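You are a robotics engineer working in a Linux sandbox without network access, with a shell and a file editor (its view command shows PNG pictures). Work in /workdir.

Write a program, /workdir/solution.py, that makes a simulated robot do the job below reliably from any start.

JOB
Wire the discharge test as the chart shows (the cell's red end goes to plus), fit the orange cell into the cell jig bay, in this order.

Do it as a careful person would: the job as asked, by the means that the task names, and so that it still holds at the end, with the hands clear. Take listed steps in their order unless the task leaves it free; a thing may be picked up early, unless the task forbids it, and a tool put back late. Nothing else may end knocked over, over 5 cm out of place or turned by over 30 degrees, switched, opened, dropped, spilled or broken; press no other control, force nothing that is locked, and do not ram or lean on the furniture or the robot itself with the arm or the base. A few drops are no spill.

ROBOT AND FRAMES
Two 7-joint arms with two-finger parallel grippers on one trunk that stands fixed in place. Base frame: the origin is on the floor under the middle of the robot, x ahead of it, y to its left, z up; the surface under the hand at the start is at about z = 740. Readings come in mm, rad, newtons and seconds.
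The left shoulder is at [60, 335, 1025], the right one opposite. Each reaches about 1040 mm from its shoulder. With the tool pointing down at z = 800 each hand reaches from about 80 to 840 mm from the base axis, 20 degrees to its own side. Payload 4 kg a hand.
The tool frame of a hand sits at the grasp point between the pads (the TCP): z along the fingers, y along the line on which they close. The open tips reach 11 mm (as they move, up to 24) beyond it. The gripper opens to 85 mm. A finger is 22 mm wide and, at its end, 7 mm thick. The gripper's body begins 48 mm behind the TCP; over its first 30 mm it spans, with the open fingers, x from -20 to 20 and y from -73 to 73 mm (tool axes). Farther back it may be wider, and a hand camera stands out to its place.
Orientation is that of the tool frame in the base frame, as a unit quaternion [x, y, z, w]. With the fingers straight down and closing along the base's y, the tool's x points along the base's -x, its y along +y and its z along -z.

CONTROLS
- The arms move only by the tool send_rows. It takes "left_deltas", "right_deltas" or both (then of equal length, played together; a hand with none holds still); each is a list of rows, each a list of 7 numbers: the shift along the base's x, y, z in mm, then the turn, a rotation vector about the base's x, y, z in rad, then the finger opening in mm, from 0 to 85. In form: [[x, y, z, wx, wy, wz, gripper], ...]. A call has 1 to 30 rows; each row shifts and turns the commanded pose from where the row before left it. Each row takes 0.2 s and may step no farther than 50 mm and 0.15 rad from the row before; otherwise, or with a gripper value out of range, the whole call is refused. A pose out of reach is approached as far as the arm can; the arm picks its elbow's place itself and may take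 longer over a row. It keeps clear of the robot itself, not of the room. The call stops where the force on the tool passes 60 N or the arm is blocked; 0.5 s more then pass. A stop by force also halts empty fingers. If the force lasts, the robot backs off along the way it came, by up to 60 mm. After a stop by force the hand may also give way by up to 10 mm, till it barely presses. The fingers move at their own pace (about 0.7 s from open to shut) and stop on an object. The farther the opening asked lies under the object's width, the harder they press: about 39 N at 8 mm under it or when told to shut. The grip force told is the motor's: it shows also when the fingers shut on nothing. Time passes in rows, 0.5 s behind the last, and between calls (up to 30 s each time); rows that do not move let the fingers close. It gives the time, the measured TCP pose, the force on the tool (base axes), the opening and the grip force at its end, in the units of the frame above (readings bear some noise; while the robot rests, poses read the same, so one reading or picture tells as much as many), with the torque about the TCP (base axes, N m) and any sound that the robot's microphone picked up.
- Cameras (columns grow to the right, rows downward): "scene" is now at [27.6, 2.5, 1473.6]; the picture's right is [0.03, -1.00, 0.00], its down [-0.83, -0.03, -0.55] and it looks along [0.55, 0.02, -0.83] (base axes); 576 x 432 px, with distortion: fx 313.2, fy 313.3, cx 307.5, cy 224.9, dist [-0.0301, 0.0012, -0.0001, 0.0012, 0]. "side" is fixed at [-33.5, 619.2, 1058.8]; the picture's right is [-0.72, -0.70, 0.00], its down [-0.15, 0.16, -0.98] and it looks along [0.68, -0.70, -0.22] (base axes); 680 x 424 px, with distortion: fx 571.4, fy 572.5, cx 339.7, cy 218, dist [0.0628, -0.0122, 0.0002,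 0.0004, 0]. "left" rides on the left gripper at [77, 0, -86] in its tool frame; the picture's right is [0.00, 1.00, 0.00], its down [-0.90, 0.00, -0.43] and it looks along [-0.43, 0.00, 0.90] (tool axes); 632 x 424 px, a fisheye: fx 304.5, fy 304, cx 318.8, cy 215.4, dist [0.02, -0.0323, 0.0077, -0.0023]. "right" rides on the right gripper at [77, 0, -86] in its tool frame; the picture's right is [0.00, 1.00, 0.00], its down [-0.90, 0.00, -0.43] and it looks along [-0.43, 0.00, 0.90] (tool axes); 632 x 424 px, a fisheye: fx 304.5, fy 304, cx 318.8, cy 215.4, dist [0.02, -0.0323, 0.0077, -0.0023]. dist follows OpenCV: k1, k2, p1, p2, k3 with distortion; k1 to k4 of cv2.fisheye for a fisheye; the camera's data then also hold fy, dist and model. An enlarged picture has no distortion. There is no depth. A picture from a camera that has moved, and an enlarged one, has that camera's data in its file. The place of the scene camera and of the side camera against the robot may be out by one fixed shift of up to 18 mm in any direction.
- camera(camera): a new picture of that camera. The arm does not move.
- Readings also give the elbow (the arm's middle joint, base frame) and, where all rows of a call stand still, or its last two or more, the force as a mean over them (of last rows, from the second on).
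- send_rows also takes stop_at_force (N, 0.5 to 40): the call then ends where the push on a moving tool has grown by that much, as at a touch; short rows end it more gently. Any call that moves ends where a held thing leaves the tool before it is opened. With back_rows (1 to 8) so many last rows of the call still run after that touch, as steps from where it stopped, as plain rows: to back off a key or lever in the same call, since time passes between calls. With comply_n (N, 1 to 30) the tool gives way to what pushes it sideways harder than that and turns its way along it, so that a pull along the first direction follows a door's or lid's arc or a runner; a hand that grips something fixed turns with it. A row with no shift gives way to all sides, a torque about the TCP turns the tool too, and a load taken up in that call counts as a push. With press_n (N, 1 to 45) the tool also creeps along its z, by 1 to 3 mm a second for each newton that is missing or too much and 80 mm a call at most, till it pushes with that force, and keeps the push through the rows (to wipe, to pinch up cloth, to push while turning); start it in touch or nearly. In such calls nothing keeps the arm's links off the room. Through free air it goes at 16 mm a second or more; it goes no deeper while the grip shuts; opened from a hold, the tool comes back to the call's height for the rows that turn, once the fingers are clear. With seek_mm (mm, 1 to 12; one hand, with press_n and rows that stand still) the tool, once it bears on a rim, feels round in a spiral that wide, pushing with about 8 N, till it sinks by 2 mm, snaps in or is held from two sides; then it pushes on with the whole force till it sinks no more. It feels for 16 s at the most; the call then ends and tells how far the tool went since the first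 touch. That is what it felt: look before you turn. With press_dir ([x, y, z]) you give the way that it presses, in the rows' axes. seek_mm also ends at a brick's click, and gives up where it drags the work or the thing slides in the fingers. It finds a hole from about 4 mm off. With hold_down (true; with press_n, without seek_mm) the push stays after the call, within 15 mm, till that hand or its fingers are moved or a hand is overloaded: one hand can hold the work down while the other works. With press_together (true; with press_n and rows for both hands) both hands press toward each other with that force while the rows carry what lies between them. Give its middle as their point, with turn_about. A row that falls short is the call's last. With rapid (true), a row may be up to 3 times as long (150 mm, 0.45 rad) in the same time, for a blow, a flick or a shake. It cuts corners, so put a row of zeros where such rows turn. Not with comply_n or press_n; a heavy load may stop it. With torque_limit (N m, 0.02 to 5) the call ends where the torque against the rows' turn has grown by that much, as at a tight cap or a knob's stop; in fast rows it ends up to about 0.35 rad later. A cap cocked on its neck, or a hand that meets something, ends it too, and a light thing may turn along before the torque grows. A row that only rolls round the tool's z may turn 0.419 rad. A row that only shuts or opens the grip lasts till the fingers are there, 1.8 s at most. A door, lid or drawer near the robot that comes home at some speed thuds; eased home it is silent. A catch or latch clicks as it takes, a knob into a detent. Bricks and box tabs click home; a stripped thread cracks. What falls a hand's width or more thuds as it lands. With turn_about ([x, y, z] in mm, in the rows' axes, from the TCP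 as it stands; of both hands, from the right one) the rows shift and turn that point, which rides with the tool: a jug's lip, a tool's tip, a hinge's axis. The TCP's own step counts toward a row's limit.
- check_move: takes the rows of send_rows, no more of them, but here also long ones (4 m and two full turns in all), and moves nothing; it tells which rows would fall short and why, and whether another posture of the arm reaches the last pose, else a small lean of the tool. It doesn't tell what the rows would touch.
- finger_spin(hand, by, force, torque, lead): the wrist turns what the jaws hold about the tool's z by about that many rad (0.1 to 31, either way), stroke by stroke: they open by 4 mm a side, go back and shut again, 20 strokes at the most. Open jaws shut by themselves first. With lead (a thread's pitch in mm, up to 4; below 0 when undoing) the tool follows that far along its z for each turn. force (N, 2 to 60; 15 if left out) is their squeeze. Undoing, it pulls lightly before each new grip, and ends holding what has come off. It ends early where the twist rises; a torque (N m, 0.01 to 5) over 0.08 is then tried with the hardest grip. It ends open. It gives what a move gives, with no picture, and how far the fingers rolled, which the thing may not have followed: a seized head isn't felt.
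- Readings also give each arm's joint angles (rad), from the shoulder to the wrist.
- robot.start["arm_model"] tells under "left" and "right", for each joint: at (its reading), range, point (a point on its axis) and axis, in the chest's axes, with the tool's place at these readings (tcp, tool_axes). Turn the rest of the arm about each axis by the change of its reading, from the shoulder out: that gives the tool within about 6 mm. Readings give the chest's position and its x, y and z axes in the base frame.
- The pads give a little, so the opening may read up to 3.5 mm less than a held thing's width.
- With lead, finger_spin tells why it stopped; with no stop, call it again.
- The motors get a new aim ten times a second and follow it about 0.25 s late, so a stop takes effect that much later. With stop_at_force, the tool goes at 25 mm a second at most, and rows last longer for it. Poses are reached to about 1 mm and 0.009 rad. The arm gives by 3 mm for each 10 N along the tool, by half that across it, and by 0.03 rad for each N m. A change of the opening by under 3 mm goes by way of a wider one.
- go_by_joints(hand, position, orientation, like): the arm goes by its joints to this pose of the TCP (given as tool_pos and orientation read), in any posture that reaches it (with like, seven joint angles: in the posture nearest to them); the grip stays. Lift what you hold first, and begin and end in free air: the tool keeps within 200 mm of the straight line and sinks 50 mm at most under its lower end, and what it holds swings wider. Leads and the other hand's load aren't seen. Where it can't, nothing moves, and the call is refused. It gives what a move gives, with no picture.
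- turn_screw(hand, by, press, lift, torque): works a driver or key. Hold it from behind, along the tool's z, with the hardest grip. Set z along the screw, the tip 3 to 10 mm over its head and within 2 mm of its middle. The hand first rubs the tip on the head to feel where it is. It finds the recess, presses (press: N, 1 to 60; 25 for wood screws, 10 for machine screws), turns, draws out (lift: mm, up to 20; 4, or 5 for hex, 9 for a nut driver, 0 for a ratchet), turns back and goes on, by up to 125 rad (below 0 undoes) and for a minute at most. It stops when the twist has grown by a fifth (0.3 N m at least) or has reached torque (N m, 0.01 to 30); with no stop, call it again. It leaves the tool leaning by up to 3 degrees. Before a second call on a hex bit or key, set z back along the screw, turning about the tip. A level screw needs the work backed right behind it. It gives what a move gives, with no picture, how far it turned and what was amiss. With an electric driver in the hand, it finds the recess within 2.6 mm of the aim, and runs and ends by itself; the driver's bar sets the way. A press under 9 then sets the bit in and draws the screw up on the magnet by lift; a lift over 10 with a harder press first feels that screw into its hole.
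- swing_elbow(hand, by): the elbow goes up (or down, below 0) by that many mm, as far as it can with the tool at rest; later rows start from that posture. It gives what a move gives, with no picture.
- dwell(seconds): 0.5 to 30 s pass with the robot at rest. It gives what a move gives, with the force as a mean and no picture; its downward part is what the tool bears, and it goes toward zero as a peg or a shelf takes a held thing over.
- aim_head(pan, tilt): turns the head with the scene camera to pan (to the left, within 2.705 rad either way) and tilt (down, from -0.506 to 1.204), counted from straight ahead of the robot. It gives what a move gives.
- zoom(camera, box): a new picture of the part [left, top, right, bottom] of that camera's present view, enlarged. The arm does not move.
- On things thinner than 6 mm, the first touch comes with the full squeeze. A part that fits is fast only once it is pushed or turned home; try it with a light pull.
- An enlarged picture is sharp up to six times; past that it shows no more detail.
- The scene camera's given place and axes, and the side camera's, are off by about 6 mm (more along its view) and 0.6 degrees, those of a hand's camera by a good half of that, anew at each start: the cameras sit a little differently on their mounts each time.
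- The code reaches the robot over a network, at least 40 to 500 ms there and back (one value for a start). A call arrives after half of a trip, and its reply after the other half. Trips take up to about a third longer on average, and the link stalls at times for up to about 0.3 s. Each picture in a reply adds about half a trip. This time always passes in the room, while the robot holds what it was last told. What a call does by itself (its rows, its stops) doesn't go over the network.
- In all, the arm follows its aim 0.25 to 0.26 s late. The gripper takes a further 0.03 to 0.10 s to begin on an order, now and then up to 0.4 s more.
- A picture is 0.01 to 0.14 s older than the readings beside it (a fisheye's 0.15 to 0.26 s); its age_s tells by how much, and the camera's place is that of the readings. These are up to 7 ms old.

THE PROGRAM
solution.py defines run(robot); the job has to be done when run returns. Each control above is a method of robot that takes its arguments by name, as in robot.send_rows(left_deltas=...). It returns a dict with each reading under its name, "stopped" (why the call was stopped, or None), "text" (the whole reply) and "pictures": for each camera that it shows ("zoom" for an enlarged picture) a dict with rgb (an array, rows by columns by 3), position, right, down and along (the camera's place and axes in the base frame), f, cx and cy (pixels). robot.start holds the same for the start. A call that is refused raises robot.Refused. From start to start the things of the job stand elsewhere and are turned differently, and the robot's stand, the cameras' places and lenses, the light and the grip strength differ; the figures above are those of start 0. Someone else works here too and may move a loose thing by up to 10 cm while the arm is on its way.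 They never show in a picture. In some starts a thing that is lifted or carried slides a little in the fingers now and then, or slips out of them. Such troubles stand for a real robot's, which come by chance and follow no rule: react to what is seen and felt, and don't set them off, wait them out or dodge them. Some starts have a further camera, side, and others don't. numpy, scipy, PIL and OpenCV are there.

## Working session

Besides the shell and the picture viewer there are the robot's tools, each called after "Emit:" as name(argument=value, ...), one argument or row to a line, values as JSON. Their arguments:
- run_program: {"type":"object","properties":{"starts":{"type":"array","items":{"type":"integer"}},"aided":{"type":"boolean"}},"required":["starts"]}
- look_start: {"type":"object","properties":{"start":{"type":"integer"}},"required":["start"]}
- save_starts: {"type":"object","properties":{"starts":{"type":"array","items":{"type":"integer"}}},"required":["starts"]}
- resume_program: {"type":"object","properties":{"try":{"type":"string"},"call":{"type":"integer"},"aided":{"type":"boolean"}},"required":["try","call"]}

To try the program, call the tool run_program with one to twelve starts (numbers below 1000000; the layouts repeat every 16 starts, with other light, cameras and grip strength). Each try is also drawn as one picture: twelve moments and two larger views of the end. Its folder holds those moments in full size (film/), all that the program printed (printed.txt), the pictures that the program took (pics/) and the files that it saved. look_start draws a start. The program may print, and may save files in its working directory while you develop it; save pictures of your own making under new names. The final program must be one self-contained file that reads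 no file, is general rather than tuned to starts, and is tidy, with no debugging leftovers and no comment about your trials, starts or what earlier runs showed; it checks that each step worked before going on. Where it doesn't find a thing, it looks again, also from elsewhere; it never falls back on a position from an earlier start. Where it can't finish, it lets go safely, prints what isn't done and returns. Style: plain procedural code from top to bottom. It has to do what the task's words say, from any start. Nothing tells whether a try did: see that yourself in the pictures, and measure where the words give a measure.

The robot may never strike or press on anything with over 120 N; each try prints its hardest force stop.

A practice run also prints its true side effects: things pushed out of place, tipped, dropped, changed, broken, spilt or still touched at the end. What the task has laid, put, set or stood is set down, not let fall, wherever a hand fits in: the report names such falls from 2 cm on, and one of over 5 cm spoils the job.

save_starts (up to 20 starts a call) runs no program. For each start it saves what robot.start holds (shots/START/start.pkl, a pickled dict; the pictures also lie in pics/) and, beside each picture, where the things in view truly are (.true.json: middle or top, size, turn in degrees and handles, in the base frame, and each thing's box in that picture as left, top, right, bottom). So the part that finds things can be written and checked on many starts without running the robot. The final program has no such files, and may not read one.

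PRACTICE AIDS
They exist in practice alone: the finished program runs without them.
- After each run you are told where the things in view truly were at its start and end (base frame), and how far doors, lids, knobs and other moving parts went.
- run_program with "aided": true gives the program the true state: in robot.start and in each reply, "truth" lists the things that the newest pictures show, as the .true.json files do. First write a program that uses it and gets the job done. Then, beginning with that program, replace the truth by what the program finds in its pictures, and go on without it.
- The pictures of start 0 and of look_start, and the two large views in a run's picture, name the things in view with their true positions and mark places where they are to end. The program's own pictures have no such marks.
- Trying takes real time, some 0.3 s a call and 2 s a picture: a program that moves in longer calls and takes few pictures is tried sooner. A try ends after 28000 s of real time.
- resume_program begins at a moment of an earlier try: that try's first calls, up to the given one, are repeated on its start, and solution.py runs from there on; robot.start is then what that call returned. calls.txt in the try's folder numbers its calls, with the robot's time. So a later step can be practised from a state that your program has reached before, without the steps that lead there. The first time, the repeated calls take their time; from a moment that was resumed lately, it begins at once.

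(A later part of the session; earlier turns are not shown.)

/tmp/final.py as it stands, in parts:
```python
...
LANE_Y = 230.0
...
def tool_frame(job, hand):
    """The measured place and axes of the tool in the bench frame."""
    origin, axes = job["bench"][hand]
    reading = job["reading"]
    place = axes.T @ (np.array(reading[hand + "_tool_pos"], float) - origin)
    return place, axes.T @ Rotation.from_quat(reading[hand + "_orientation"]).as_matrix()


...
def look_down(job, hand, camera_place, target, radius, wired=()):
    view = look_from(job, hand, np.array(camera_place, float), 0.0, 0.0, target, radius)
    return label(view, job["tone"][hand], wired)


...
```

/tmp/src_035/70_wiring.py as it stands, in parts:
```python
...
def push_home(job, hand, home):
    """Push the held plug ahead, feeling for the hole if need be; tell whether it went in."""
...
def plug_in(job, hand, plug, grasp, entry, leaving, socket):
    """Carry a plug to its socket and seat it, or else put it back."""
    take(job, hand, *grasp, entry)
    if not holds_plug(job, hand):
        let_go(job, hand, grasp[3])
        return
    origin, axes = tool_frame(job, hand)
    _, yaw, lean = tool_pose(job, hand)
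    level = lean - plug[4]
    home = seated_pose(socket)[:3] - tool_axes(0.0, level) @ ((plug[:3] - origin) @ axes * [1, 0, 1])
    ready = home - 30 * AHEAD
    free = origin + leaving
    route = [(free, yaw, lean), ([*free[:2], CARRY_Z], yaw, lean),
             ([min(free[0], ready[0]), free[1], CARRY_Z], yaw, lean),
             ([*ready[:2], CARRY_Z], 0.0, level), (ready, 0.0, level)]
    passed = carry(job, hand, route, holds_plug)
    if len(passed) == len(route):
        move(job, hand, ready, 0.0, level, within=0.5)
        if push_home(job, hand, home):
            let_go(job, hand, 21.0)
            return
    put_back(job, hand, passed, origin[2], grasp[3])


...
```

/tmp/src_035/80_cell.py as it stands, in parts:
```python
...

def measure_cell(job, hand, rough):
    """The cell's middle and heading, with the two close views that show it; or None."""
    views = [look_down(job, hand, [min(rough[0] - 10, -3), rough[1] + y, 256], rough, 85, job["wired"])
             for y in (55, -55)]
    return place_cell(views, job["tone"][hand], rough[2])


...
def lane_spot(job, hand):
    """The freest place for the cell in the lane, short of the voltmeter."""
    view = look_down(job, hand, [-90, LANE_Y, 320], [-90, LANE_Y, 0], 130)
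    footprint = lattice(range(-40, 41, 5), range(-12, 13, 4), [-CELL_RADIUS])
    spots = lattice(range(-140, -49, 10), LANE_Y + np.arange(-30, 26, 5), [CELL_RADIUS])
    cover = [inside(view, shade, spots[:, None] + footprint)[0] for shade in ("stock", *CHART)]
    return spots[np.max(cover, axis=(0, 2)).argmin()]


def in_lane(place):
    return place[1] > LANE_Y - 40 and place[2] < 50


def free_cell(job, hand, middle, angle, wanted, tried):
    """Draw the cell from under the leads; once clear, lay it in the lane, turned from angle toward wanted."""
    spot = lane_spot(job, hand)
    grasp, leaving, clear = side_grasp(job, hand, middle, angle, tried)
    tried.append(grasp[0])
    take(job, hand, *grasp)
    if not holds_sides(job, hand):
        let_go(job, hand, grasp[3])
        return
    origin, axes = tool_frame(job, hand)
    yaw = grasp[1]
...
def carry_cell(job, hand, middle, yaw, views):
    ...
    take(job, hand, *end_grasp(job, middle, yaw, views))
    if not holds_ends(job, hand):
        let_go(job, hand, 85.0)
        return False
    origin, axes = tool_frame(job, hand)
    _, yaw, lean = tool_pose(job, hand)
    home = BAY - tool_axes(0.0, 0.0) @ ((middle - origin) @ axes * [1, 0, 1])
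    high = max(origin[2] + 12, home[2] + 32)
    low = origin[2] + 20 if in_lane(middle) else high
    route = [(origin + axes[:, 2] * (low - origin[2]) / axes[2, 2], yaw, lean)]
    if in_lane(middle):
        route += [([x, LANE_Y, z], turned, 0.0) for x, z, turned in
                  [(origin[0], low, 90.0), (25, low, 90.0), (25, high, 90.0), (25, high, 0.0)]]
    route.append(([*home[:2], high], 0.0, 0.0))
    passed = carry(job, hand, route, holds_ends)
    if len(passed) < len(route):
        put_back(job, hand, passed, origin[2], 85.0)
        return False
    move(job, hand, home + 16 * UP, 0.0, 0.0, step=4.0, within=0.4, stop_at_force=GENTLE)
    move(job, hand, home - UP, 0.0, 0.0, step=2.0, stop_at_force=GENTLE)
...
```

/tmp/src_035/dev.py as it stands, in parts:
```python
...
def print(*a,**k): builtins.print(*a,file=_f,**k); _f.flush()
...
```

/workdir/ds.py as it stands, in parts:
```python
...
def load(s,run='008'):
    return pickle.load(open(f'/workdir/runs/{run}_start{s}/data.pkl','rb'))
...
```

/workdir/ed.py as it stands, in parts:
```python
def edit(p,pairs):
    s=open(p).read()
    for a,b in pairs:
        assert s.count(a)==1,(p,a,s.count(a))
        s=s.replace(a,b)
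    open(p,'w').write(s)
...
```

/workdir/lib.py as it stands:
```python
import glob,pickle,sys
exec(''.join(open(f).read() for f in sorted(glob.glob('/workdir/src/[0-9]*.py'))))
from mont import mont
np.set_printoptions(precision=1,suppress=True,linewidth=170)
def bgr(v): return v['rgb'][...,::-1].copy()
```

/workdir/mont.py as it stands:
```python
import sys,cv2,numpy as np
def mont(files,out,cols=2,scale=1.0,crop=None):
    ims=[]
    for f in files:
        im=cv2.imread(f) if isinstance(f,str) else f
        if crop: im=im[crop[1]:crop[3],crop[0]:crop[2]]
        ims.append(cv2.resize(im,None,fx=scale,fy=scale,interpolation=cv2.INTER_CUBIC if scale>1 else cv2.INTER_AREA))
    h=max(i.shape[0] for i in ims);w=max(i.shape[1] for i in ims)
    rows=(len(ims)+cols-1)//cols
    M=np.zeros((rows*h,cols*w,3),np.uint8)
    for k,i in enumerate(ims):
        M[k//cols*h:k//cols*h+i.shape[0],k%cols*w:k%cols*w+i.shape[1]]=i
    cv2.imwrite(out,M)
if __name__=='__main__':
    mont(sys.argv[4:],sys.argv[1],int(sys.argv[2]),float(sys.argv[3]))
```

```bash
cd /workdir && cp /tmp/final_b.py solution.py; for s in 2000 2001 2002 2008; do echo "=== $s"; awk '/ plus /{f=1} f' runs/036_start$s/out.txt | grep -v " gaps " | cut -c1-190 | head -75; done
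```

```text
=== 2000
 700.5 plus 90
 709.1 cell (array([-59. , 232.9,  12.5]), np.float64(161.11756896972653))
 709.1 found [-59.  232.9  12.5] 161 whole truth [([-60.0, 233.0, 14.0], -19, 90)]
 724.2   took 70.1 [ -0.   -2.5 -12.6]
 740.8   STAGED DROP at [ 25.9 215.9 125.2] yaw -0
      * 743.0 left [ 25.4 215.2 125.7] ['heard: thud, thud']
 747.8 carried False
trouble the orange cell was not found [([193.0, 885.0, -729.0], -104, 90)]
Stopping: the orange cell was not found
Not done: the cell is not fitted into the bay.
=== 2001
 745.1 plus 90
 754.6 cell (array([-26.1, 245.1,  12.5]), np.float64(-164.47009563446048))
 754.6 found [-26.1 245.1  12.5] -164 whole truth [([-26.0, 246.0, 14.0], 16, 90)]
 772.5   took 69.8 [ -0.6   1.  -13.1]
 782.7   STAGED DROP at [ 24.6 231.5 104.6] yaw 90
      * 784.0 left [ 24.  231.3 105.1] ['heard: thud']
 790.4 carried False
 801.8 cell (array([ 29.8, 214.7,  12.5]), np.float64(-158.987943649292))
 801.8 found [ 29.8 214.7  12.5] -159 whole truth [([31.0, 214.0, 11.0], 21, 90)]
 821.1   took 70.1 [  2.4  -4.  -11.6]
 828.5   STAGED DROP at [ 24.7 230.8  79. ] yaw 90
 836.4 carried False
 848.0 cell None
 868.0 cell None
 874.5 found [ 47.9 213.9  10.5] 9 GLIMPSE truth [([46.0, 211.0, 11.0], -167, 90)]
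 878.6   lane [-140.   200.    10.5]
 887.2   side [ 79.5 219.2   4.5] yaw 9 by [-2.  11.8  4. ] True
        move short  894.7 [ 79.5 219.2  38. ] [ 78.9 219.2  73. ] [-0.1, 0.6, 0.3] 31.4
 894.7   took 0.0 [-0.6 -0.1 44. ]
 926.2 cell None
 946.3 cell None
 952.7 found [ 46.4 215.5  10.5] 10 GLIMPSE truth [([46.0, 211.0, 11.0], -167, 90)]
 956.9   lane [-140.   200.    10.5]
 965.5   side [ 62.1 218.3   4.5] yaw 10 by [-2.1 11.8  4. ] True
        move short  972.6 [ 62.1 218.3  38. ] [ 61.8 220.6  72.5] [0.8, 0.3, 0.7] 31.9
 972.6   took 0.0 [-0.2  2.2 43.5]
1005.6 cell None
1025.7 cell None
1032.3 found [ 48.1 213.5  10.5] 10 GLIMPSE truth [([46.0, 211.0, 11.0], -167, 90)]
1036.4   lane [-140.   200.    10.5]
1045.0   side [ 48.1 213.5   4.5] yaw 10 by [-2.  11.8  4. ] True
        move short 1050.7 [ 48.1 213.5  38. ] [ 47.4 212.5 106.9] [-0.7, 0.7, 0.3] 32.0
1050.7   took 0.0 [-0.7 -1.1 77.9]
1084.1 cell None
1104.3 cell None
1110.8 found [ 47.2 213.8  10.5] 11 GLIMPSE truth [([46.0, 211.0, 11.0], -167, 90)]
1115.0   lane [-140.   200.    10.5]
1123.8   side [ 23.6 209.4   4.5] yaw 11 by [-2.2 11.8  4. ] True
        move short 1129.5 [ 23.6 209.4  38. ] [ 23.7 210.  107.3] [-0.7, 0.3, 0.6] 32.2
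1129.5   took 0.0 [-0.   0.5 78.3]
1161.8 cell None
1182.0 cell None
1188.6 found [ 47.5 214.2  10.5] 10 GLIMPSE truth [([46.0, 211.0, 11.0], -167, 90)]
1192.8   lane [-140.   200.    10.5]
1201.4   side [ 79.  219.8   4.5] yaw 10 by [9.8 1.8 4. ] True
        move short 1208.8 [ 79.  219.8  38. ] [ 76.9 218.9  73.2] [-0.2, 0.4, 0.7] 31.4
1208.8   took 0.0 [-2.1 -0.9 44.2]
1241.8 cell None
1262.0 cell None
1268.4 found [ 48.4 214.1  10.5] 9 GLIMPSE truth [([46.0, 211.0, 11.0], -167, 90)]
1272.6   lane [-140.   200.    10.5]
1281.1   side [ 64.1 216.7   4.5] yaw 9 by [9.9 1.6 4. ] True
        move short 1288.7 [ 64.1 216.7  38. ] [ 64.2 217.   74.5] [-0.2, 0.8, 0.8] 31.9
1288.7   took 0.0 [ 0.1  0.4 45.5]
1321.7 cell None
1342.0 cell None
1348.5 found [ 47.3 213.8  10.5] 10 GLIMPSE truth [([46.0, 211.0, 11.0], -167, 90)]
1352.7   lane [-140.   200.    10.5]
1361.1   side [ 47.3 213.8   4.5] yaw 10 by [-2.2 11.8  4. ] False
        move short 1367.9 [ 47.3 213.8  38. ] [ 47.8 216.   76.9] [0.2, 3.0, -0.6] 31.5
1367.9   took 0.0 [ 0.6  2.2 47.9]
1399.8 cell None
1420.1 cell None
1426.6 found [ 47.9 213.2  10.5] 10 GLIMPSE truth [([46.0, 211.0, 11.0], -167, 90)]
1430.8   lane [-140.   200.    10.5]
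1439.3   side [ 32.2 210.3   4.5] yaw 10 by [9.8 1.8 4. ] True
        move short 1445.6 [ 32.2 210.3  38. ] [ 33.4 211.  107.1] [-0.3, 0.6, 0.8] 32.2
1445.6   took 0.0 [ 1.1  0.7 78.1]
1476.8 cell None
1497.1 cell None
1503.7 found [ 47.9 213.7  10.5] 10 GLIMPSE truth [([46.0, 211.0, 11.0], -167, 90)]
trouble the cell would not settle in the bay [([46.0, 211.0, 11.0], -167, 90)]
1507.8 plus 90
1517.4 cell None
1537.7 cell None
=== 2002
 878.0 plus 90
 887.9 cell (array([-70.8, 236.9,  12.5]), np.float64(172.34606552124023))
 887.9 found [-70.8 236.9  12.5] 172 whole truth [([-71.0, 237.0, 14.0], -8, 90)]
 906.4   took 70.1 [ -0.1  -0.1 -13.5]
 932.9   STAGED DROP at [ 39.   33.7 123.1] yaw 0
 941.6 carried False
 952.2 cell (array([17.8, 76.5, 73.3]), np.float64(13.726624011993408))
 952.2 found [17.8 76.5 73.3] 14 whole truth [([16.0, 77.0, 76.0], 12, 90)]
 956.9   lane [-140.   200.    10.5]
 966.3   side [-13.3  68.9  67.3] yaw 14 by [-9.7 -2.4  4. ] True
 978.6   took 20.3 [ 1.1 -0.3 -0.8]
 995.2   carried 4 of 4
posture left [-0.2  0.7 -0.7  1.8  0.5  0.9 -0.7] [-0.5  0.7 -1.5  1.6  0.7  1.5  2.1] 1002.3 1012.9 None
1043.8 cell (array([-138.6,  199.6,   12.5]), np.float64(178.2923698425293))
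1043.8 found [-138.6  199.6   12.5] 178 whole truth [([-139.0, 200.0, 10.0], 178, 90)]
1061.1   took 70.0 [  0.3  -0.2 -13.5]
1089.0   STAGED DROP at [ 34.7  97.2 122.1] yaw 0
        move short 1096.0 [34.6 97.3 27. ] [ 34.4  97.3 122.4] [-0.4, 0.8, -0.3] 70.1
1098.8 carried False
1109.1 cell (array([ 35. ,  97.6, 102.1]), np.float64(89.89439050108194))
1109.1 found [ 35.   97.6 102.1] 90 whole truth [([35.0, 97.0, 100.0], 90, 90)]
1120.2   took 70.1 [  1.1   0.4 -12.6]
1124.8   STAGED DROP at [ 37.9  51.6 128.4] yaw -0
      * 1127.5 left [ 38.1  52.1 129.2] ['heard: thud, thud']
1133.6 carried False
trouble the orange cell was not found [([-425.0, -80.0, -684.0], -134, 90)]
Stopping: the orange cell was not found
Not done: the cell is not fitted into the bay.
=== 2008
 627.4 plus 90
 635.1 cell (array([-46.5, 223.4,  12.5]), np.float64(176.7275276184082))
 635.1 found [-46.5 223.4  12.5] 177 whole truth [([-46.0, 223.0, 14.0], -4, 90)]
 648.6   took 70.0 [  0.3  -2.  -12.8]
 660.8   STAGED DROP at [ 25.7 230.2 126.3] yaw 63
      * 661.9 left [ 25.7 230.1 126.2] ['heard: thud']
 667.5 carried False
 676.6 cell (array([157.3, 271.3,  12.5]), np.float64(80.71534729003908))
 676.6 found [157.3 271.3  12.5] 81 whole truth [([159.0, 271.0, 11.0], -99, 90)]
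 691.0   took 69.8 [  2.2  -0.3 -12.7]
        move short  697.0 [159.5 230.   47.8] [155.7 227.7  46.3] [-0.3, 0.0, -1.0] 69.8
 697.0   STAGED DROP at [155.7 227.7  46.3] yaw 87
 704.1 carried False
 716.6 cell (array([155.8, 207. ,  12.5]), np.float64(175.18602752685547))
 716.6 found [155.8 207.   12.5] 175 whole truth [([156.0, 207.0, 11.0], 175, 90)]
 733.0   took 70.0 [ -1.1  -3.2 -13. ]
        move short  737.0 [ 25.  230.   48.7] [152.8 231.4  50. ] [-2.6, 1.7, 1.4] 70.0
 737.0   STAGED DROP at [152.8 231.4  50. ] yaw 90
 745.0 carried False
 757.9 cell (array([153.4, 233.6,  12.5]), np.float64(179.25197219848633))
 757.9 found [153.4 233.6  12.5] 179 whole truth [([154.0, 234.0, 11.0], 179, 90)]
        move short  768.0 [153.4 233.6  37. ] [152.2 235.3  37. ] [0.2, 0.1, -0.1] 84.8
 768.0   took 0.0 [-1.1  1.5 -3.5]
 770.6 carried False
 780.4 cell (array([152.9, 233.8,  12.5]), np.float64(179.29035568237305))
 780.4 found [152.9 233.8  12.5] 179 whole truth [([154.0, 234.0, 11.0], 179, 90)]
 783.3   lane [-140.   255.    10.5]
 790.3   side [184.9 233.4   6.5] yaw -1 by [0. 0. 4.] True
 804.5   took 20.6 [-0.7 -0.  -0.8]
 827.0   carried 4 of 4
        move short  829.9 [-109.5  254.5   25.3] [-109.2  253.6   30.2] [0.2, 0.2, 0.6] 20.6
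 857.7 cell (array([-140. ,  251.9,   12.5]), np.float64(179.846435546875))
 857.7 found [-140.   251.9   12.5] 180 whole truth [([-140.0, 252.0, 11.0], 180, 90)]
 874.1   took 70.1 [ -0.3  -0.2 -14. ]
 890.6   STAGED DROP at [-119.1   98.    70. ] yaw 94
 897.4 carried False
 907.3 cell (array([-107.8,   92. ,   12.5]), np.float64(-176.20033311843872))
 907.3 found [-107.8   92.    12.5] -176 whole truth [([-107.0, 90.0, 14.0], -173, 84)]
 910.6   lane [-140.   255.    10.5]
 918.0   side [-131.7   90.5    6.5] yaw 4 by [-29.1 -14.    4. ] True
 932.1   took 20.2 [-0.   0.4 -0.9]
        move short  933.6 [-161.    76.8   34.1] [-135.1   88.1   31.6] [4.0, 1.8, 1.7] 20.2
 933.6   carried 0 of 4
        move short  936.1 [-134.9   88.    25.2] [-134.5   87.8   29.7] [4.8, 0.2, 1.6] 20.5
 964.9 cell (array([-109.2,   87.8,   12.5]), np.float64(-179.5796169638634))
 964.9 found [-109.2   87.8   12.5] -180 whole truth [([-109.0, 86.0, 14.0], -177, 83)]
 968.1   lane [-140.   255.    10.5]
 975.6   side [-117.2   87.7    6.5] yaw 0 by [-39.8 -24.3   4. ] False
 992.4   took 20.8 [ 0.4 -0.4 -0.7]
        move short  994.0 [-156.6   63.1   34.3] [-121.9   81.9   32.8] [4.8, -0.8, 1.4] 20.8
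 994.0   carried 0 of 1
        move short  996.3 [-122.2   83.1   25.3] [-120.6   82.2   30.1] [3.1, 0.1, 1.7] 20.8
1026.9 cell (array([-111.7,   87.2,   12.5]), np.float64(-175.46828079223636))
1026.9 found [-111.7   87.2   12.5] -175 whole truth [([-112.0, 85.0, 15.0], -170, 82)]
1043.2   took 71.1 [  0.3  -0.6 -12.5]
1056.3   carried 2 of 2
1066.0 carried True
1070.9 cell (array([39.1, -1.2, 77.4]), np.float64(90.00585586577655))
1078.2 pressed True
1082.2 cell (array([39.2, -1.1, 77. ]), np.float64(90.43663698434831))
```

```bash
cd /workdir && for s in 3005 3010 3013 4014; do echo "=== $s"; awk '/ plus /{f=1} f' runs/036_start$s/out.txt | grep -v " gaps " | sed 's/np.float64//; s/array//' | cut -c1-150 | head -70; done
```

```text
=== 3005
 615.1 plus 90
 621.7 cell (([-105. ,  250.5,   12.5]), (-154.0576629638672))
 621.7 found [-105.   250.5   12.5] -154 whole truth [([-104.0, 250.0, 14.0], 26, 90)]
 636.9   took 70.1 [  0.5   0.1 -13.1]
 639.2   STAGED DROP at [-104.4  243.2   46.7] yaw 106
 645.5 carried False
 655.0 cell (([-105. ,  251.2,   12.5]), (-156.00420475006104))
 655.0 found [-105.   251.2   12.5] -156 whole truth [([-104.0, 250.0, 15.0], 23, 90)]
 656.9   lane [-50.  200.   10.5]
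 663.1   side [-105.   251.2    6.5] yaw 24 by [-28.   13.8   4. ] False
 672.9   took 0.0 [-0.3 -0.3  2.8]
 697.5 cell (([-104.9,  250.9,   12.5]), (-156.15930461883545))
 697.5 found [-104.9  250.9   12.5] -156 whole truth [([-104.0, 250.0, 15.0], 23, 90)]
 712.9   took 70.1 [ -0.5  -0.  -12.9]
 737.0   STAGED DROP at [ 35.8  60.3 124. ] yaw -0
 742.9 carried False
 750.5 cell None
 754.9 cell (([32.9, 58.9, 85.9]), (89.96455001179129))
 754.9 found [32.9 58.9 85.9] 90 whole truth [([34.0, 58.0, 84.0], -115, 106)]
 762.9   took 58.6 [-0.4 -6.6 -7.3]
 766.6 carried False
 774.2 cell None
 778.7 cell (([33.3, 59.2, 85. ]), (89.55146421492101))
 778.7 found [33.3 59.2 85. ] 90 whole truth [([34.0, 58.0, 84.0], -114, 106)]
 781.6   lane [-50.  200.   10.5]
 787.6   side [33.3 59.2 79. ] yaw 90 by [0. 0. 4.] True
 799.6   took 20.8 [ 0.5  0.2 -2. ]
 813.3   carried 4 of 4
        move short  815.7 [-49.7 200.2  24. ] [-48.9 199.6  36.4] [-1.0, 0.3, 0.4] 20.5
posture left [-0.2  0.6 -0.6  1.8  0.4  0.9 -0.6] [-0.5  0.7 -1.5  1.6  0.7  1.5  2.1] 818.2 827.6 None
 850.1 cell (([-50.9, 200.8,  12.5]), (178.39544677734375))
 850.1 found [-50.9 200.8  12.5] 178 whole truth [([-50.0, 200.0, 11.0], -2, 90)]
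 863.6   took 70.0 [  1.   -4.5 -12.1]
 874.1   STAGED DROP at [ 27.2 229.1 124.6] yaw 90
      * 875.0 left [ 27.2 228.6 124.5] ['heard: thud']
 880.0 carried False
 888.8 cell (([ 26.5, 230.7,  12.5]), (-179.80414734035733))
 888.8 found [ 26.5 230.7  12.5] -180 whole truth [([27.0, 229.0, 11.0], 0, 90)]
 902.1   took 69.9 [ -0.4   0.1 -13.8]
 920.2   STAGED DROP at [-103.1   59.4   70.6] yaw 56
 926.1 carried False
 934.3 cell (([-107.4,   40.9,   12.5]), (140.18328285217288))
 934.3 found [-107.4   40.9   12.5] 140 whole truth [([-104.0, 44.0, 11.0], 140, 90)]
 937.3   lane [-50.  200.   10.5]
 944.0   side [-132.    61.4    6.5] yaw -40 by [0. 0. 4.] False
 962.2   took 22.4 [ 0.1  1.  -0.8]
 963.0   carried 1 of 1
        move short  965.3 [-131.5   62.7   25.1] [-131.5   63.6   28.3] [0.9, -0.3, 0.9] 21.7
 991.6 cell (([-104.2,   43.8,   12.5]), (141.6524314880371))
 991.6 found [-104.2   43.8   12.5] 142 whole truth [([-102.0, 47.0, 11.0], -39, 90)]
 994.5   lane [-50.  200.   10.5]
1001.2   side [-97.9  38.9   6.5] yaw -38 by [0. 0. 4.] False
1014.8   took 20.9 [ 1.3  1.4 -0.6]
        move short 1019.2 [-96.6  40.2 125. ] [-93.8  40.9  97.2] [3.4, 0.1, -4.1] 20.9
1019.2   carried 1 of 4
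        move short 1022.9 [-98.6  39.3  25.4] [-97.5  38.6  30.3] [-0.4, 0.0, 0.9] 20.9
1042.1   took 11.7 [ 0.4 -0.5 -0.9]
1047.1   pushed True [-0.2 -0.   0.6] 11.7
1049.6   reseat
1088.8 cell (([-111.2,   39.4,   12.5]), (138.09511947631836))
1088.8 found [-111.2   39.4   12.5] 138 whole truth [([-111.0, 39.0, 11.0], 138, 90)]
1091.7   lane [-50.  200.   10.5]
1098.5   side [-111.2   39.4    6.5] yaw -42 by [-16.  -17.9   4. ] False
1112.0   took 20.4 [-1.1  0.3 -1. ]
1113.5   carried 1 of 1
        move short 1115.6 [-127.9   22.4   25. ] [-127.5   22.9   30.1] [0.6, 0.1, 0.4] 20.4
1143.6 cell (([-126.3,   24.9,   12.5]), (138.36782264709473))
1143.6 found [-126.3   24.9   12.5] 138 whole truth [([-126.0, 22.0, 10.0], 138, 90)]
trouble the cell would not settle in the bay [([-126.0, 22.0, 10.0], 138, 90)]
Stopping: the cell would not settle in the bay
=== 3010
 649.6 plus 90
 657.1 cell (([-71.7, 237. ,  12.5]), (172.16898727416995))
 657.1 found [-71.7 237.   12.5] 172 whole truth [([-72.0, 238.0, 14.0], -8, 90)]
 671.0   took 70.0 [  0.1   0.4 -13.2]
 690.3   STAGED DROP at [ 31.4 127.  125. ] yaw 0
 697.4 carried False
 704.9 cell None
 709.7 cell (([ 30.2, 122.1, 104.6]), (89.73936080932617))
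 709.7 found [ 30.2 122.1 104.6] 90 whole truth [([32.0, 124.0, 100.0], -90, 90)]
 716.9   took 69.9 [ -0.5   0.8 -13.4]
 722.4   STAGED DROP at [ 37.3  39.2 130.6] yaw 0
 729.0 carried False
 741.0 cell (([-136.2,  -27.8,   12.5]), (140.76333618164062))
 741.0 found [-136.2  -27.8   12.5] 141 whole truth [([-136.0, -27.0, 11.0], 141, 90)]
 744.8   lane [-140.   200.    10.5]
 752.7   side [-148.6  -17.7    6.5] yaw -39 by [-31.   25.3   4. ] True
 766.4   took 20.7 [ 0.4 -0.1 -1.1]
 786.6   carried 4 of 4
        move short  789.5 [-155.3  198.7   24.9] [-156.   198.8   30.1] [0.4, 0.3, 0.9] 20.7
 818.5 cell (([-140.5,  196.8,   12.5]), (-179.6286059319973))
 818.5 found [-140.5  196.8   12.5] -180 whole truth [([-140.0, 197.0, 11.0], -180, 90)]
 834.3   took 70.2 [  0.5  -0.3 -14.1]
 859.0   STAGED DROP at [ 32.6 112.  123.5] yaw -0
 865.1 carried False
 874.8 cell None
 879.4 cell (([ 63.2, 112.3, 101.4]), (89.67997741699219))
 879.4 found [ 63.2 112.3 101.4] 90 whole truth [([64.0, 113.0, 100.0], 91, 90)]
 889.5   took 69.9 [  0.1  -0.3 -13. ]
 902.4   STAGED DROP at [-86.9  57.   67.7] yaw 91
 909.0 carried False
 919.1 cell (([-48.3,  39.5,  12.5]), (175.25261306762695))
 919.1 found [-48.3  39.5  12.5] 175 whole truth [([-49.0, 43.0, 11.0], 175, 90)]
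 922.5   lane [-140.   200.    10.5]
 930.0   side [-80.2  42.2   6.5] yaw -5 by [0. 0. 4.] True
 945.4   took 21.1 [ 0.  -0.1  0.2]
 963.3   carried 4 of 4
        move short  966.2 [-172.5  200.1   26.3] [-172.4  200.1   31.1] [0.0, -0.7, 0.0] 21.1
 995.1 cell (([-140.6,  200.1,   12.5]), (-179.2000222504139))
 995.1 found [-140.6  200.1   12.5] -179 whole truth [([-140.0, 200.0, 10.0], -179, 90)]
1010.1   took 70.1 [  0.3  -0.2 -13.6]
1040.1   carried 6 of 6
1065.4 carried True
1070.3 cell (([38.8,  1.7, 78.1]), (90.17121889442205))
1077.8 pressed True
1082.6 cell (([39. ,  1.8, 77.4]), (90.16619677096605))
=== 3013
1149.0 plus 90
1157.1 cell (([-157.6,  216.8,   12.5]), (-168.72560453414917))
1157.1 found [-157.6  216.8   12.5] -169 whole truth [([-157.0, 218.0, 14.0], 11, 90)]
1174.5   took 69.8 [  0.4   0.9 -13.1]
1182.0   STAGED DROP at [-71.7 231.2  46. ] yaw 90
1189.9 carried False
1200.1 cell (([-69.4, 231.8,  12.5]), (179.41100311279297))
1200.1 found [-69.4 231.8  12.5] 179 whole truth [([-69.0, 232.0, 11.0], -1, 90)]
1217.4   took 70.0 [ -0.4   0.4 -12.7]
1231.0   STAGED DROP at [ 24.5 229.9 125.1] yaw 41
      * 1232.2 left [ 24.6 229.7 125.2] ['heard: thud']
1238.0 carried False
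1246.9 cell (([ 52. , 239.8,  12.5]), (132.96993827819824))
1246.9 found [ 52.  239.8  12.5] 133 whole truth [([52.0, 242.0, 11.0], 133, 90)]
1261.7   took 69.7 [ -3.4  -4.1 -11.9]
1285.4   STAGED DROP at [ 34.1  25.  126.4] yaw 0
1292.6 carried False
1303.1 cell None
1308.4 cell (([36.7,  8.8, 84.3]), (92.72308278083801))
1308.4 found [36.7  8.8 84.3] 93 whole truth [([38.0, 8.0, 83.0], 94, 81)]
1319.4   took 71.1 [ -0.4  -0.7 -13.3]
1333.0   STAGED DROP at [-100.1   91.2   70.6] yaw 58
1340.3 carried False
1349.5 cell (([-99.4,  84.3,  12.5]), (157.02081680297852))
1349.5 found [-99.4  84.3  12.5] 157 whole truth [([-99.0, 83.0, 13.0], 73, 86)]
1353.1   lane [-50.  255.   10.5]
1361.2   side [-128.9   96.8    6.5] yaw -23 by [ 4.7 11.   4. ] True
1374.3   took 21.3 [ 0.1 -0.2 -1.3]
1391.9   carried 4 of 4
        move short 1395.1 [-82.9 254.1  24.7] [-82.1 253.7  28.2] [0.9, -0.2, 0.7] 20.8
1426.3 cell (([-50.5, 250.8,  12.5]), (-179.36731016635895))
1426.3 found [-50.5 250.8  12.5] -179 whole truth [([-50.0, 251.0, 11.0], 1, 90)]
1443.6   took 70.1 [  0.1   0.2 -13.7]
1469.5   carried 6 of 6
1478.9 carried True
1485.0 cell (([40.3, -1.1, 77.8]), (89.77495193481445))
1492.6 pressed True
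1497.5 cell (([40.4, -1. , 77.1]), (89.75811182335019))
=== 4014
 657.6 plus 90
 665.5 cell (([-145.6,  235. ,   12.5]), (178.22234344482422))
 665.5 found [-145.6  235.    12.5] 178 whole truth [([-146.0, 235.0, 13.0], -2, 90)]
 682.0   took 69.9 [  1.4   1.4 -13.1]
 708.4   STAGED DROP at [ 35.2  70.9 124.1] yaw -0
 715.4 carried False
 724.1 cell None
 729.5 cell (([33.8, 62.8, 90.5]), (88.41094207763672))
 729.5 found [33.8 62.8 90.5] 88 whole truth [([33.0, 62.0, 92.0], -87, 77)]
 742.1   took 71.8 [  0.9   0.5 -13.5]
 747.0   STAGED DROP at [ 41.8   1.  122.8] yaw -0
 754.2 carried False
 765.5 cell None
 770.7 cell (([40.4, -3.1, 83.3]), (93.33854365348816))
 770.7 found [40.4 -3.1 83.3] 93 whole truth [([42.0, -3.0, 81.0], -95, 99)]
 777.6 pressed False
 781.9 cell (([40.3, -3.8, 83.5]), (93.18976545333862))
 793.8   took 60.7 [ 1.   0.1 -5.7]
 798.0 carried False
 809.5 cell None
 814.5 cell (([40.2,  1.9, 78.1]), (91.02541521191598))
 814.5 found [40.2  1.9 78.1] 91 whole truth [([40.0, 2.0, 77.0], -89, 90)]
 822.2 pressed True
 826.2 cell (([40.1,  1.9, 78.2]), (91.2526030316949))
```

```bash
cd /workdir && awk '/white gaps/{f=1} / plus /{f=0} f' runs/036_start3013/out.txt | sed 's/np.float64//g; s/array//g' | cut -c1-170 | head -120; ls runs/036_start3013/film | tail -5
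```

```text
 861.0 white gaps {'OUT': None, 'L-': None}
 870.4   ends [([ -97., -165.,    6.,  -48.,    0.,    0.])]
         plug [ -96.  -166.1    6.   -46.3    0.    -1.7] room -9.2 r o20 l17 s0/12 d0/12
 882.3 white gaps {'OUT': None, 'L-': None}
 891.6   ends [([ -97., -165.,    6.,  -48.,    0.,    0.])]
         plug [ -96.  -166.     6.   -46.3    0.    -1.1] room -6.0 r o20 l17 s0/12 d0/12
         pinch 1.2 [-146.5 -114.    -1. ] way 74 toward -41 0/0
 908.6   spot -65/-147 y0
 924.4   took 3.3 [ 1.2 -0.6  2.1]
 945.3   move_end
 949.2 white gaps {'OUT': None, 'L-': None}
 951.9   ends [([ -66., -150.,    6.,  -12.,    0.,    0.]), ([ -59., -189.,    6.,    0.,    0.,    0.])]
         plug [ -59.8 -188.8    6.     2.9    0.     1.7] room 1.7 r o20 l8 s0/12 d0/12
 974.8   took 12.1 [ 0.4 -0.3 -0.6]
 996.5   pushed True [-0.1 -0.3  0.1] 12.1
 999.2   plug_in
1002.3 white gaps {'OUT': None, 'L-': 0.5}
1005.0   ends [([ -24., -146.,    6.,  -48.,    0.,    0.])]
         plug [ -24.  -145.2   13.9  -34.8  -22.4   -7.2] room -13.3 r o20 l17 s10/-12 d29/-12
         pinch -3.7 [ -86.7 -120.5   29.5] way 92 toward 10 0/0
1022.8   spot -75/-156 y38
1035.0   took 2.8 [0.  0.3 0.6]
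1053.5   move_end
1057.2 white gaps {'OUT': None, 'L-': 0.5}
1060.0   ends [([ -59., -119.,    6.,   60.,    0.,    0.])]
         plug [ -60.1 -121.7    8.1   59.9   -6.3    0.1] room 1.3 l o20 l8 s20/0 d40/0
1089.9   took 12.1 [1.1 0.1 0.2]
1110.5   pushed True [-0.5  0.4  0.1] 12.1
1113.5   plug_in
1121.8 white gaps {'OUT': 0.5, 'L-': 0.5}
1128.4 green gaps {'V-': (0.0), 'S-': (0.0)}
1130.7 yellow gaps {'V+': (0.0), 'S+': (0.0)}
1137.5 black gaps {'F-': 0.5, 'IN': 0.5}
1139.9 red gaps {'F+': 0.5, 'L+': 0.5}
1142.2 white gaps {'OUT': (0.0), 'L-': (0.0)}
1415.6 white gaps {'OUT': 0.5, 'L-': 0.5}
1426.3 cell (([-50.5, 250.8,  12.5]), (-179.36731016635895))
1426.3 found [-50.5 250.8  12.5] -179 whole truth [([-50.0, 251.0, 11.0], 1, 90)]
1443.6   took 70.1 [  0.1   0.2 -13.7]
1469.5   carried 6 of 6
1478.9 carried True
1485.0 cell (([40.3, -1.1, 77.8]), (89.77495193481445))
1492.6 pressed True
1497.5 cell (([40.4, -1. , 77.1]), (89.75811182335019))
1500.5 green gaps {'V-': (0.0), 'S-': (0.0)}
1502.6 yellow gaps {'V+': (0.0), 'S+': (0.0)}
1508.8 black gaps {'F-': 0.5, 'IN': 0.5}
1511.1 red gaps {'F+': 0.5, 'L+': 0.5}
1513.4 white gaps {'OUT': 0.5, 'L-': 0.5}
07_799s.png
08_986s.png
09_1158s.png
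10_1350s.png
11_1516s.png
```

```bash
cd /workdir && cat > w7.py <<'EOF'
import lib
from lib import *
D=pickle.load(open('runs/036_start3013/data.pkl','rb'))
ims=[cv2.resize(bgr(d[4]),(420,420)) for d in D if d[0]=='inspect' and d[3]=='white'][-1:]
D=pickle.load(open('runs/036_start2001/data.pkl','rb'))
F=[d for d in D if d[0]=='found']
print([(d[1],len(d[2])) for d in F][:5])
import glob
ps=sorted(glob.glob('runs/036_start2001/pics/*.png')); print(len(ps))
for v in F[1][2][-2:]+F[2][2][:3]: ims.append(cv2.resize(bgr(v),(420,420)))
mont(ims,'v/m.png',3)
EOF
python3 w7.py
```

```text
[(754.6, 7), (801.8, 7), (874.5, 7), (952.7, 7), (1032.3, 7)]
501
```

View /workdir/v/m.png

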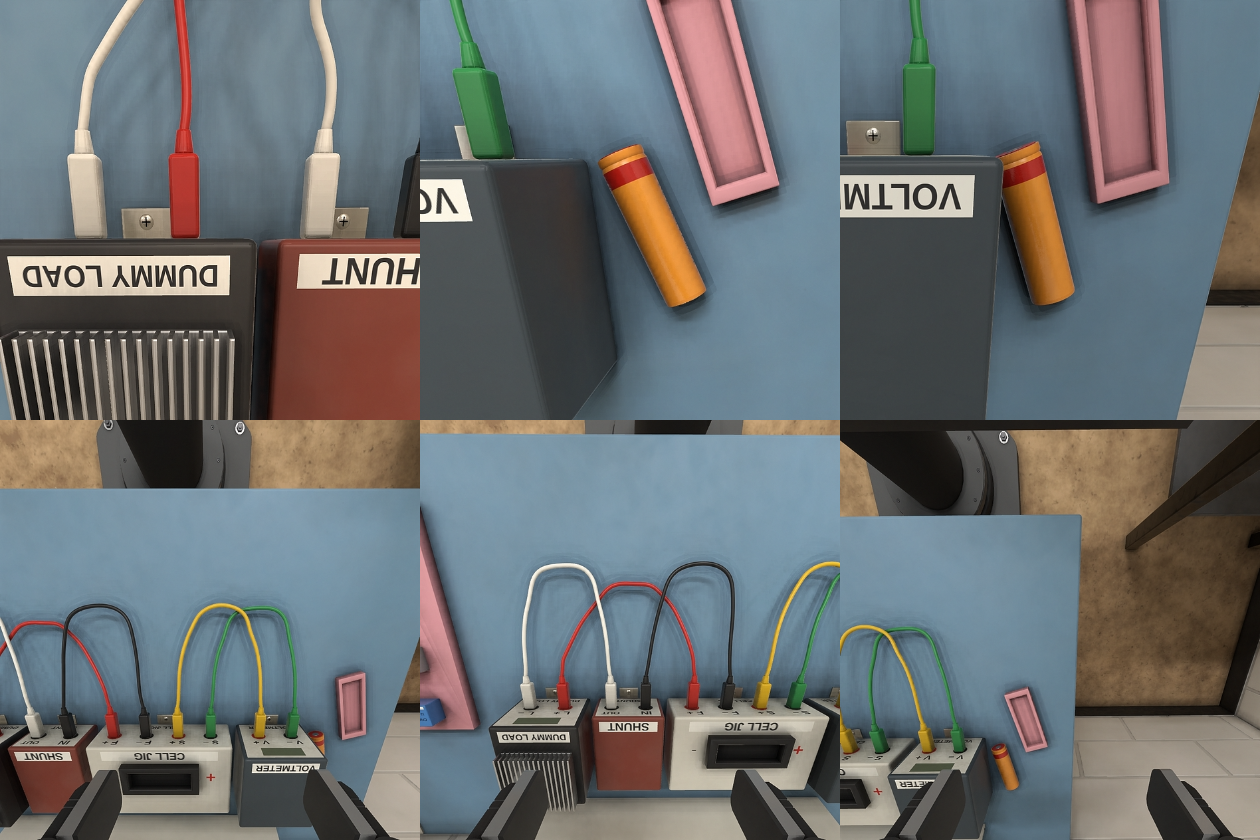

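```bash
cd /workdir && awk '/white gaps/{exit} 1' runs/036_start3013/out.txt | sed 's/np.float64//g; s/array//g' | cut -c1-150 | head -130; for s in 2000 2001 2002 2008 3005 3010 3013 4014; do echo $s $(grep -m1 " plus " runs/036_start$s/out.txt) moves $(grep -c move_end runs/036_start$s/out.txt) plug_in $(grep -c plug_in runs/036_start$s/out.txt) reseat $(grep -c reseat runs/036_start$s/out.txt); done
```

```text
posture left [-0.   0.3 -0.6  1.5  0.1  1.5  2.6] [-0.5  0.7 -1.5  1.6  0.7  1.5  2.1] 0.0 3.2 None
posture right [ 0.   0.4 -0.7  1.4  0.2  1.4  2.4] [-0.5  0.7 -1.5  1.6  0.7  1.5  2.1] 3.2 6.2 None
bench [550.44, 38.75, 738.56] -0.11 mount [1.9 5.2 6.2] [-0.2 -0.   0.3] miss 0.48 [6, 7, 6, 5, 6]
bench [549.45, 37.46, 740.4] -0.07 mount [-1.2 -0.8  2.8] [ 0. -0.  0.] miss 0.25 [6, 8, 4, 6, 5, 6]
  77.0 green gaps {'V-': None, 'S-': None}
  79.8   ends [([-140.,  158.,    6.,   12.,    0.,    0.]), ([-129.,  110.,    6.,   12.,    0.,    0.])]
         plug [-129.7  110.4    6.    13.3    0.     2.7] room 1.9 l o20 l8 s0/0 d0/0
 103.1   took 12.1 [-0.8  0.2 -0.1]
 127.2   pushed True [0.3 0.5 0.3] 12.1
 130.0   plug_in
 133.0 green gaps {'V-': None, 'S-': (0.0)}
 135.6   ends [([-122.,  166.,    6.,   72.,    0.,    0.])]
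         plug [-120.8  166.7    6.    66.4    0.    -1.5] room 1.9 l o20 l8 s0/0 d0/0
 160.2   took 11.7 [-0.8 -0.  -1.8]
 183.4   pushed True [-0.5  0.5 -0.3] 11.7
 186.2   plug_in
 189.3 green gaps {'V-': -0.5, 'S-': (0.0)}
 191.6 yellow gaps {'V+': None, 'S+': None}
 194.2   ends [([-96.,  67.,   6.,   0.,   0.,   0.]), ([-102.,   16.,    6.,  -12.,    0.,    0.])]
         plug [-95.7  66.4   6.   -5.5   0.   -1.5] room 1.5 l o20 l8 s0/-22 d0/-22
 220.8   took 12.1 [-0.3  0.5  0.2]
 243.4   pushed True [-0.2  0.5 -0. ] 12.1
 246.1   plug_in
 249.3 yellow gaps {'V+': (0.0), 'S+': None}
 252.0   ends [([-85.,  17.,   6., -48.,   0.,   0.])]
         plug [-85.5  17.9   6.  -49.3   0.    7.2] room 1.9 l o20 l8 s0/0 d0/0
 276.1   took 12.1 [-0.2  0.  -0.9]
 295.2   pushed True [ 1.1  0.5 -0.1] 12.1
 298.0   plug_in
 301.0 yellow gaps {'V+': (0.0), 'S+': (0.0)}
 307.4 black gaps {'F-': None, 'IN': None}
 310.7   ends [([-49., -28.,   6., -12.,   0.,   0.]), ([-58., -77.,   6., -12.,   0.,   0.])]
         plug [-58.3 -76.4   6.  -10.3   0.   -0.9] room 1.9 r o20 l8 s0/0 d0/0
 332.5   took 12.0 [ 0.5 -0.1 -0.3]
 351.9   pushed True [-0.7 -0.2 -0.1] 12.0
 354.6   plug_in
 357.8 black gaps {'F-': None, 'IN': 0.5}
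 360.3   ends [([-43., -33.,   6.,  24.,   0.,   0.])]
         plug [-43.9 -33.3   6.   22.2   0.   -0.8] room 1.9 r o20 l8 s0/0 d0/0
 380.8   took 11.8 [ 0.5 -0.8 -0. ]
 402.4   pushed True [-0.2 -0.6  0.2] 11.8
 405.1   plug_in
 408.4 black gaps {'F-': 1.0, 'IN': 1.0}
 419.5   took 12.1 [ 0.6 -0.4  0.3]
 425.0   pushed True [-0.7  0.1  0.4] 12.1
 427.7   reseat
 430.8 black gaps {'F-': 1.0, 'IN': 0.5}
 433.1 red gaps {'F+': None, 'L+': None}
 435.6   ends [([-141., -106.,    6.,  -12.,    0.,    0.]), ([-157., -157.,    6.,  -24.,    0.,    0.])]
         plug [-155.4 -155.9    6.   -16.2    0.     4.4] room -0.1 r o20 l8 s0/0 d0/0
 459.3   took 12.0 [0.2 2.  0.3]
      * 484.9 right [ -26.1 -210.8   62.2] ['stopped in row 3 (right hand): it sank and bears again, or is held from two sides; the commanded pose is 
 487.1   pushed False [-1.9 -0.6  2.1] 12.0
 499.9   plug_in
 503.9 red gaps {'F+': None, 'L+': None}
 506.3   ends [([-121.,  -95.,    6.,  -12.,    0.,    0.]), ([-154., -154.,    6.,  -24.,    0.,    0.])]
         plug [-123.1  -96.2    6.   -14.1    0.    -1.1] room 1.0 r o20 l8 s40/0 d60/0
 533.0   took 12.1 [ 0.8 -0.6 -0.5]
 561.1   pushed True [-1.2 -0.6  0. ] 12.1
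 563.8   plug_in
 567.1 red gaps {'F+': 0.5, 'L+': None}
 569.6   ends [([-147., -159.,    6.,  -84.,    0.,    0.])]
         plug [-145.  -160.7    6.   -77.9    0.     6. ] room -0.1 r o20 l8 s0/0 d0/0
         pinch 1.7 [-154.9 -115.5    0.2] way 47 toward -75 0/0
 586.4   spot -65/-184 y-32
 602.7   took 3.2 [-0.6 -0.9  1.2]
 624.4   move_end
 627.7 red gaps {'F+': (0.0), 'L+': None}
 630.5   ends [([ -68., -184.,    6.,  -48.,    0.,    0.])]
         plug [ -67.  -182.3    6.   -41.4    0.     8. ] room -8.7 r o17 l8 s0/0 d20/0
         pinch 0.6 [-141.8 -117.5   -0.6] way 101 toward -48 0/0
 647.8   spot -85/-178 y-42
 661.5   took 3.2 [-0.2  0.4  1.7]
 682.0   move_end
posture right [ 0.2  0.6 -0.7  1.9  0.5  0.8  1.2] [-0.5  0.7 -1.5  1.6  0.7  1.5  2.1] 682.0 686.7 None
 689.4 red gaps {'F+': 0.5, 'L+': None}
 692.1   ends [([ -82., -171.,    6.,  -48.,    0.,    0.])]
         plug [ -81.2 -170.     6.   -41.3    0.     4.8] room -4.7 r o17 l17 s0/0 d0/0
         pinch 0.8 [-149.5 -115.6    1.4] way 90 toward -43 0/0
 709.1   spot -65/-184 y-32
 723.3   took 3.0 [ 0.1 -0.9  0.3]
 744.4   move_end
 747.9 red gaps {'F+': (0.0), 'L+': None}
 750.4   ends [([ -65., -181.,    6.,  -36.,    0.,    0.])]
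         plug [ -66.4 -179.5    6.   -35.5    0.     3.8] room -9.5 r o17 l8 s0/0 d0/0
         pinch 1.2 [-119.6 -145.9    3.3] way 65 toward -23 0/0
 767.5   spot -105/-172 y-52
 779.7   took 2.7 [0.5 0.7 0.3]
 798.0   move_end
 802.4 red gaps {'F+': 0.5, 'L+': None}
 805.0   ends [([-113., -178.,    6.,  -60.,    0.,    0.])]
         plug [-112.5 -174.5   17.   -59.5    2.4    2.8] room -2.3 r o20 l8 s0/0 d20/0
 829.3   took 11.9 [-0.6 -1.2  0.3]
 852.7   pushed True [-1.  -0.6 -0.3] 11.9
 855.4   plug_in
 858.7 red gaps {'F+': 0.5, 'L+': 0.5}
2000 700.5 plus 90 moves 0 plug_in 10 reseat 0
2001 745.1 plus 90 moves 0 plug_in 10 reseat 1
2002 878.0 plus 90 moves 0 plug_in 11 reseat 2
2008 627.4 plus 90 moves 0 plug_in 10 reseat 0
3005 615.1 plus 90 moves 0 plug_in 11 reseat 1
3010 649.6 plus 90 moves 0 plug_in 11 reseat 0
3013 1149.0 plus 90 moves 6 plug_in 11 reseat 1
4014 657.6 plus 90 moves 0 plug_in 10 reseat 0
```

```bash
cd /workdir && for s in 2002 3005 3010; do echo == $s; awk '/ plus /{exit} 1' runs/036_start$s/out.txt | sed 's/np.float64//g; s/array//g' | cut -c1-170 | awk '/plug \[/{p=$0;buf=""} {buf=buf"\n"$0} /plug_in/{if(buf!~/pushed True/) print buf; buf=""}'; done; awk '$2>455 && $2<490 || $3>455 && $3<490' runs/036_start3013/calls.txt | cut -c1-200 | head -30; head -3 runs/036_start3013/calls.txt
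```

```text
== 2002

         plug [ -77.8 -120.7    6.   -30.1    0.    -2.4] room 1.5 r o20 l8 s0/-22 d0/-22
 506.4   took 0.0 [0.2 0.2 9.9]
 509.6   plug_in
== 3005

         plug [ -88.9 -138.6    6.    14.6    0.    -3.5] room 1.9 r o20 l8 s0/0 d0/0
 394.9   took 0.0 [-1.3 -2.4  1.4]
 397.4   plug_in
== 3010

         plug [ -76.8 -120.5    6.   -31.7    0.    -3.5] room 1.5 r o20 l8 s-20/-12 d-20/-12
 407.6   took 0.0 [-0.   0.2  8.9]
 410.1   plug_in
271 455.2 s send_rows
272 457.1 s send_rows
273 458.3 s send_rows
274 459.3 s send_rows
275 460.4 s send_rows
276 463.6 s send_rows
277 464.6 s send_rows
278 470.3 s send_rows
279 472.3 s send_rows
280 473.3 s send_rows
281 474.2 s send_rows
282 475.2 s send_rows
283 476.3 s send_rows
284 479.2 s send_rows
285 481.1 s send_rows
286 484.9 s send_rows
287 487.1 s send_rows
288 488.2 s send_rows
289 489.4 s send_rows
1 3.2 s go_by_joints
2 6.2 s go_by_joints
3 8.5 s send_rows
```

```bash
cd /workdir && cat > e1.py <<'EOF'
from ed import *
p='src/80_cell.py'
edit(p,[('''def measure_cell(job, hand, rough):
    """The cell's middle and heading, with the two close views that show it; or None."""
    views = [look_down(job, hand, [min(rough[0] - 10, -3), rough[1] + y, 256], rough, 85, job["wired"])
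             for y in (55, -55)]
''','''def in_lane(place):
    return place[1] > LANE_Y - 40 and place[2] < 50


def beside_voltmeter(place):
    return in_lane(place) and place[0] > 0


def measure_cell(job, hand, rough):
    """The cell's middle and heading, with the two close views that show it; or None."""
    right = max(rough[1] - 55, LANE_Y - 30) if beside_voltmeter(rough) else rough[1] - 55
    views = [look_down(job, hand, [min(rough[0] - 10, -3), y, 256], rough, 85, job["wired"])
             for y in (right + 110, right)]
'''),
('''    return spots[np.max(cover, axis=(0, 2)).argmin()]


def in_lane(place):
    return place[1] > LANE_Y - 40 and place[2] < 50
''','''    return spots[np.max(cover, axis=(0, 2)).argmin()]
'''),
('''    low = origin[2] + 20 if in_lane(middle) else high
''','''    along_lane = in_lane(middle) and not beside_voltmeter(middle)
    low = origin[2] + 20 if along_lane else high
'''),
('''    if in_lane(middle):
        route +=''','''    if along_lane:
        route +='''),
])
p='src/70_wiring.py'
edit(p,[('''        if push_home(job, hand, home):
            let_go''','''        if push_home(job, hand, home) or abs(tool_frame(job, hand)[0][0] - home[0]) < 4.0:
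            let_go'''),
('''    """Carry a plug to its socket and seat it, or else put it back."""''','''    """Carry a plug to its socket and push it in; put it back unless it goes most of the way."""'''),
])
EOF
python3 e1.py && cat src/[0-9]*.py > /tmp/final.py && python3 chk.py /tmp/final.py | grep -v "unused local"; diff /tmp/final_b.py /tmp/final.py; ./mk.sh src/tF.py; grep -n " 8[34][0-9]\.[0-9] s" runs/036_start2001/calls.txt | head -20
```

```text
unused globals set()
long lines []
991c991
<     """Carry a plug to its socket and seat it, or else put it back."""
---
>     """Carry a plug to its socket and push it in; put it back unless it goes most of the way."""
1008c1008
<         if push_home(job, hand, home):
---
>         if push_home(job, hand, home) or abs(tool_frame(job, hand)[0][0] - home[0]) < 4.0:
1179a1180,1187
> def in_lane(place):
>     return place[1] > LANE_Y - 40 and place[2] < 50
> 
> 
> def beside_voltmeter(place):
>     return in_lane(place) and place[0] > 0
> 
> 
1182,1183c1190,1192
<     views = [look_down(job, hand, [min(rough[0] - 10, -3), rough[1] + y, 256], rough, 85, job["wired"])
<              for y in (55, -55)]
---
>     right = max(rough[1] - 55, LANE_Y - 30) if beside_voltmeter(rough) else rough[1] - 55
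>     views = [look_down(job, hand, [min(rough[0] - 10, -3), y, 256], rough, 85, job["wired"])
>              for y in (right + 110, right)]
1269,1272d1277
< def in_lane(place):
<     return place[1] > LANE_Y - 40 and place[2] < 50
< 
< 
1308c1313,1314
<     low = origin[2] + 20 if in_lane(middle) else high
---
>     along_lane = in_lane(middle) and not beside_voltmeter(middle)
>     low = origin[2] + 20 if along_lane else high
1310c1316
<     if in_lane(middle):
---
>     if along_lane:
445:445 831.0 s send_rows
446:446 832.3 s send_rows
447:447 833.6 s send_rows
448:448 834.9 s send_rows
449:449 836.4 s send_rows
450:450 837.7 s send_rows
451:451 842.0 s send_rows
452:452 842.4 s zoom
453:453 845.1 s send_rows
454:454 845.5 s zoom
455:455 848.0 s send_rows
456:456 848.4 s zoom
```

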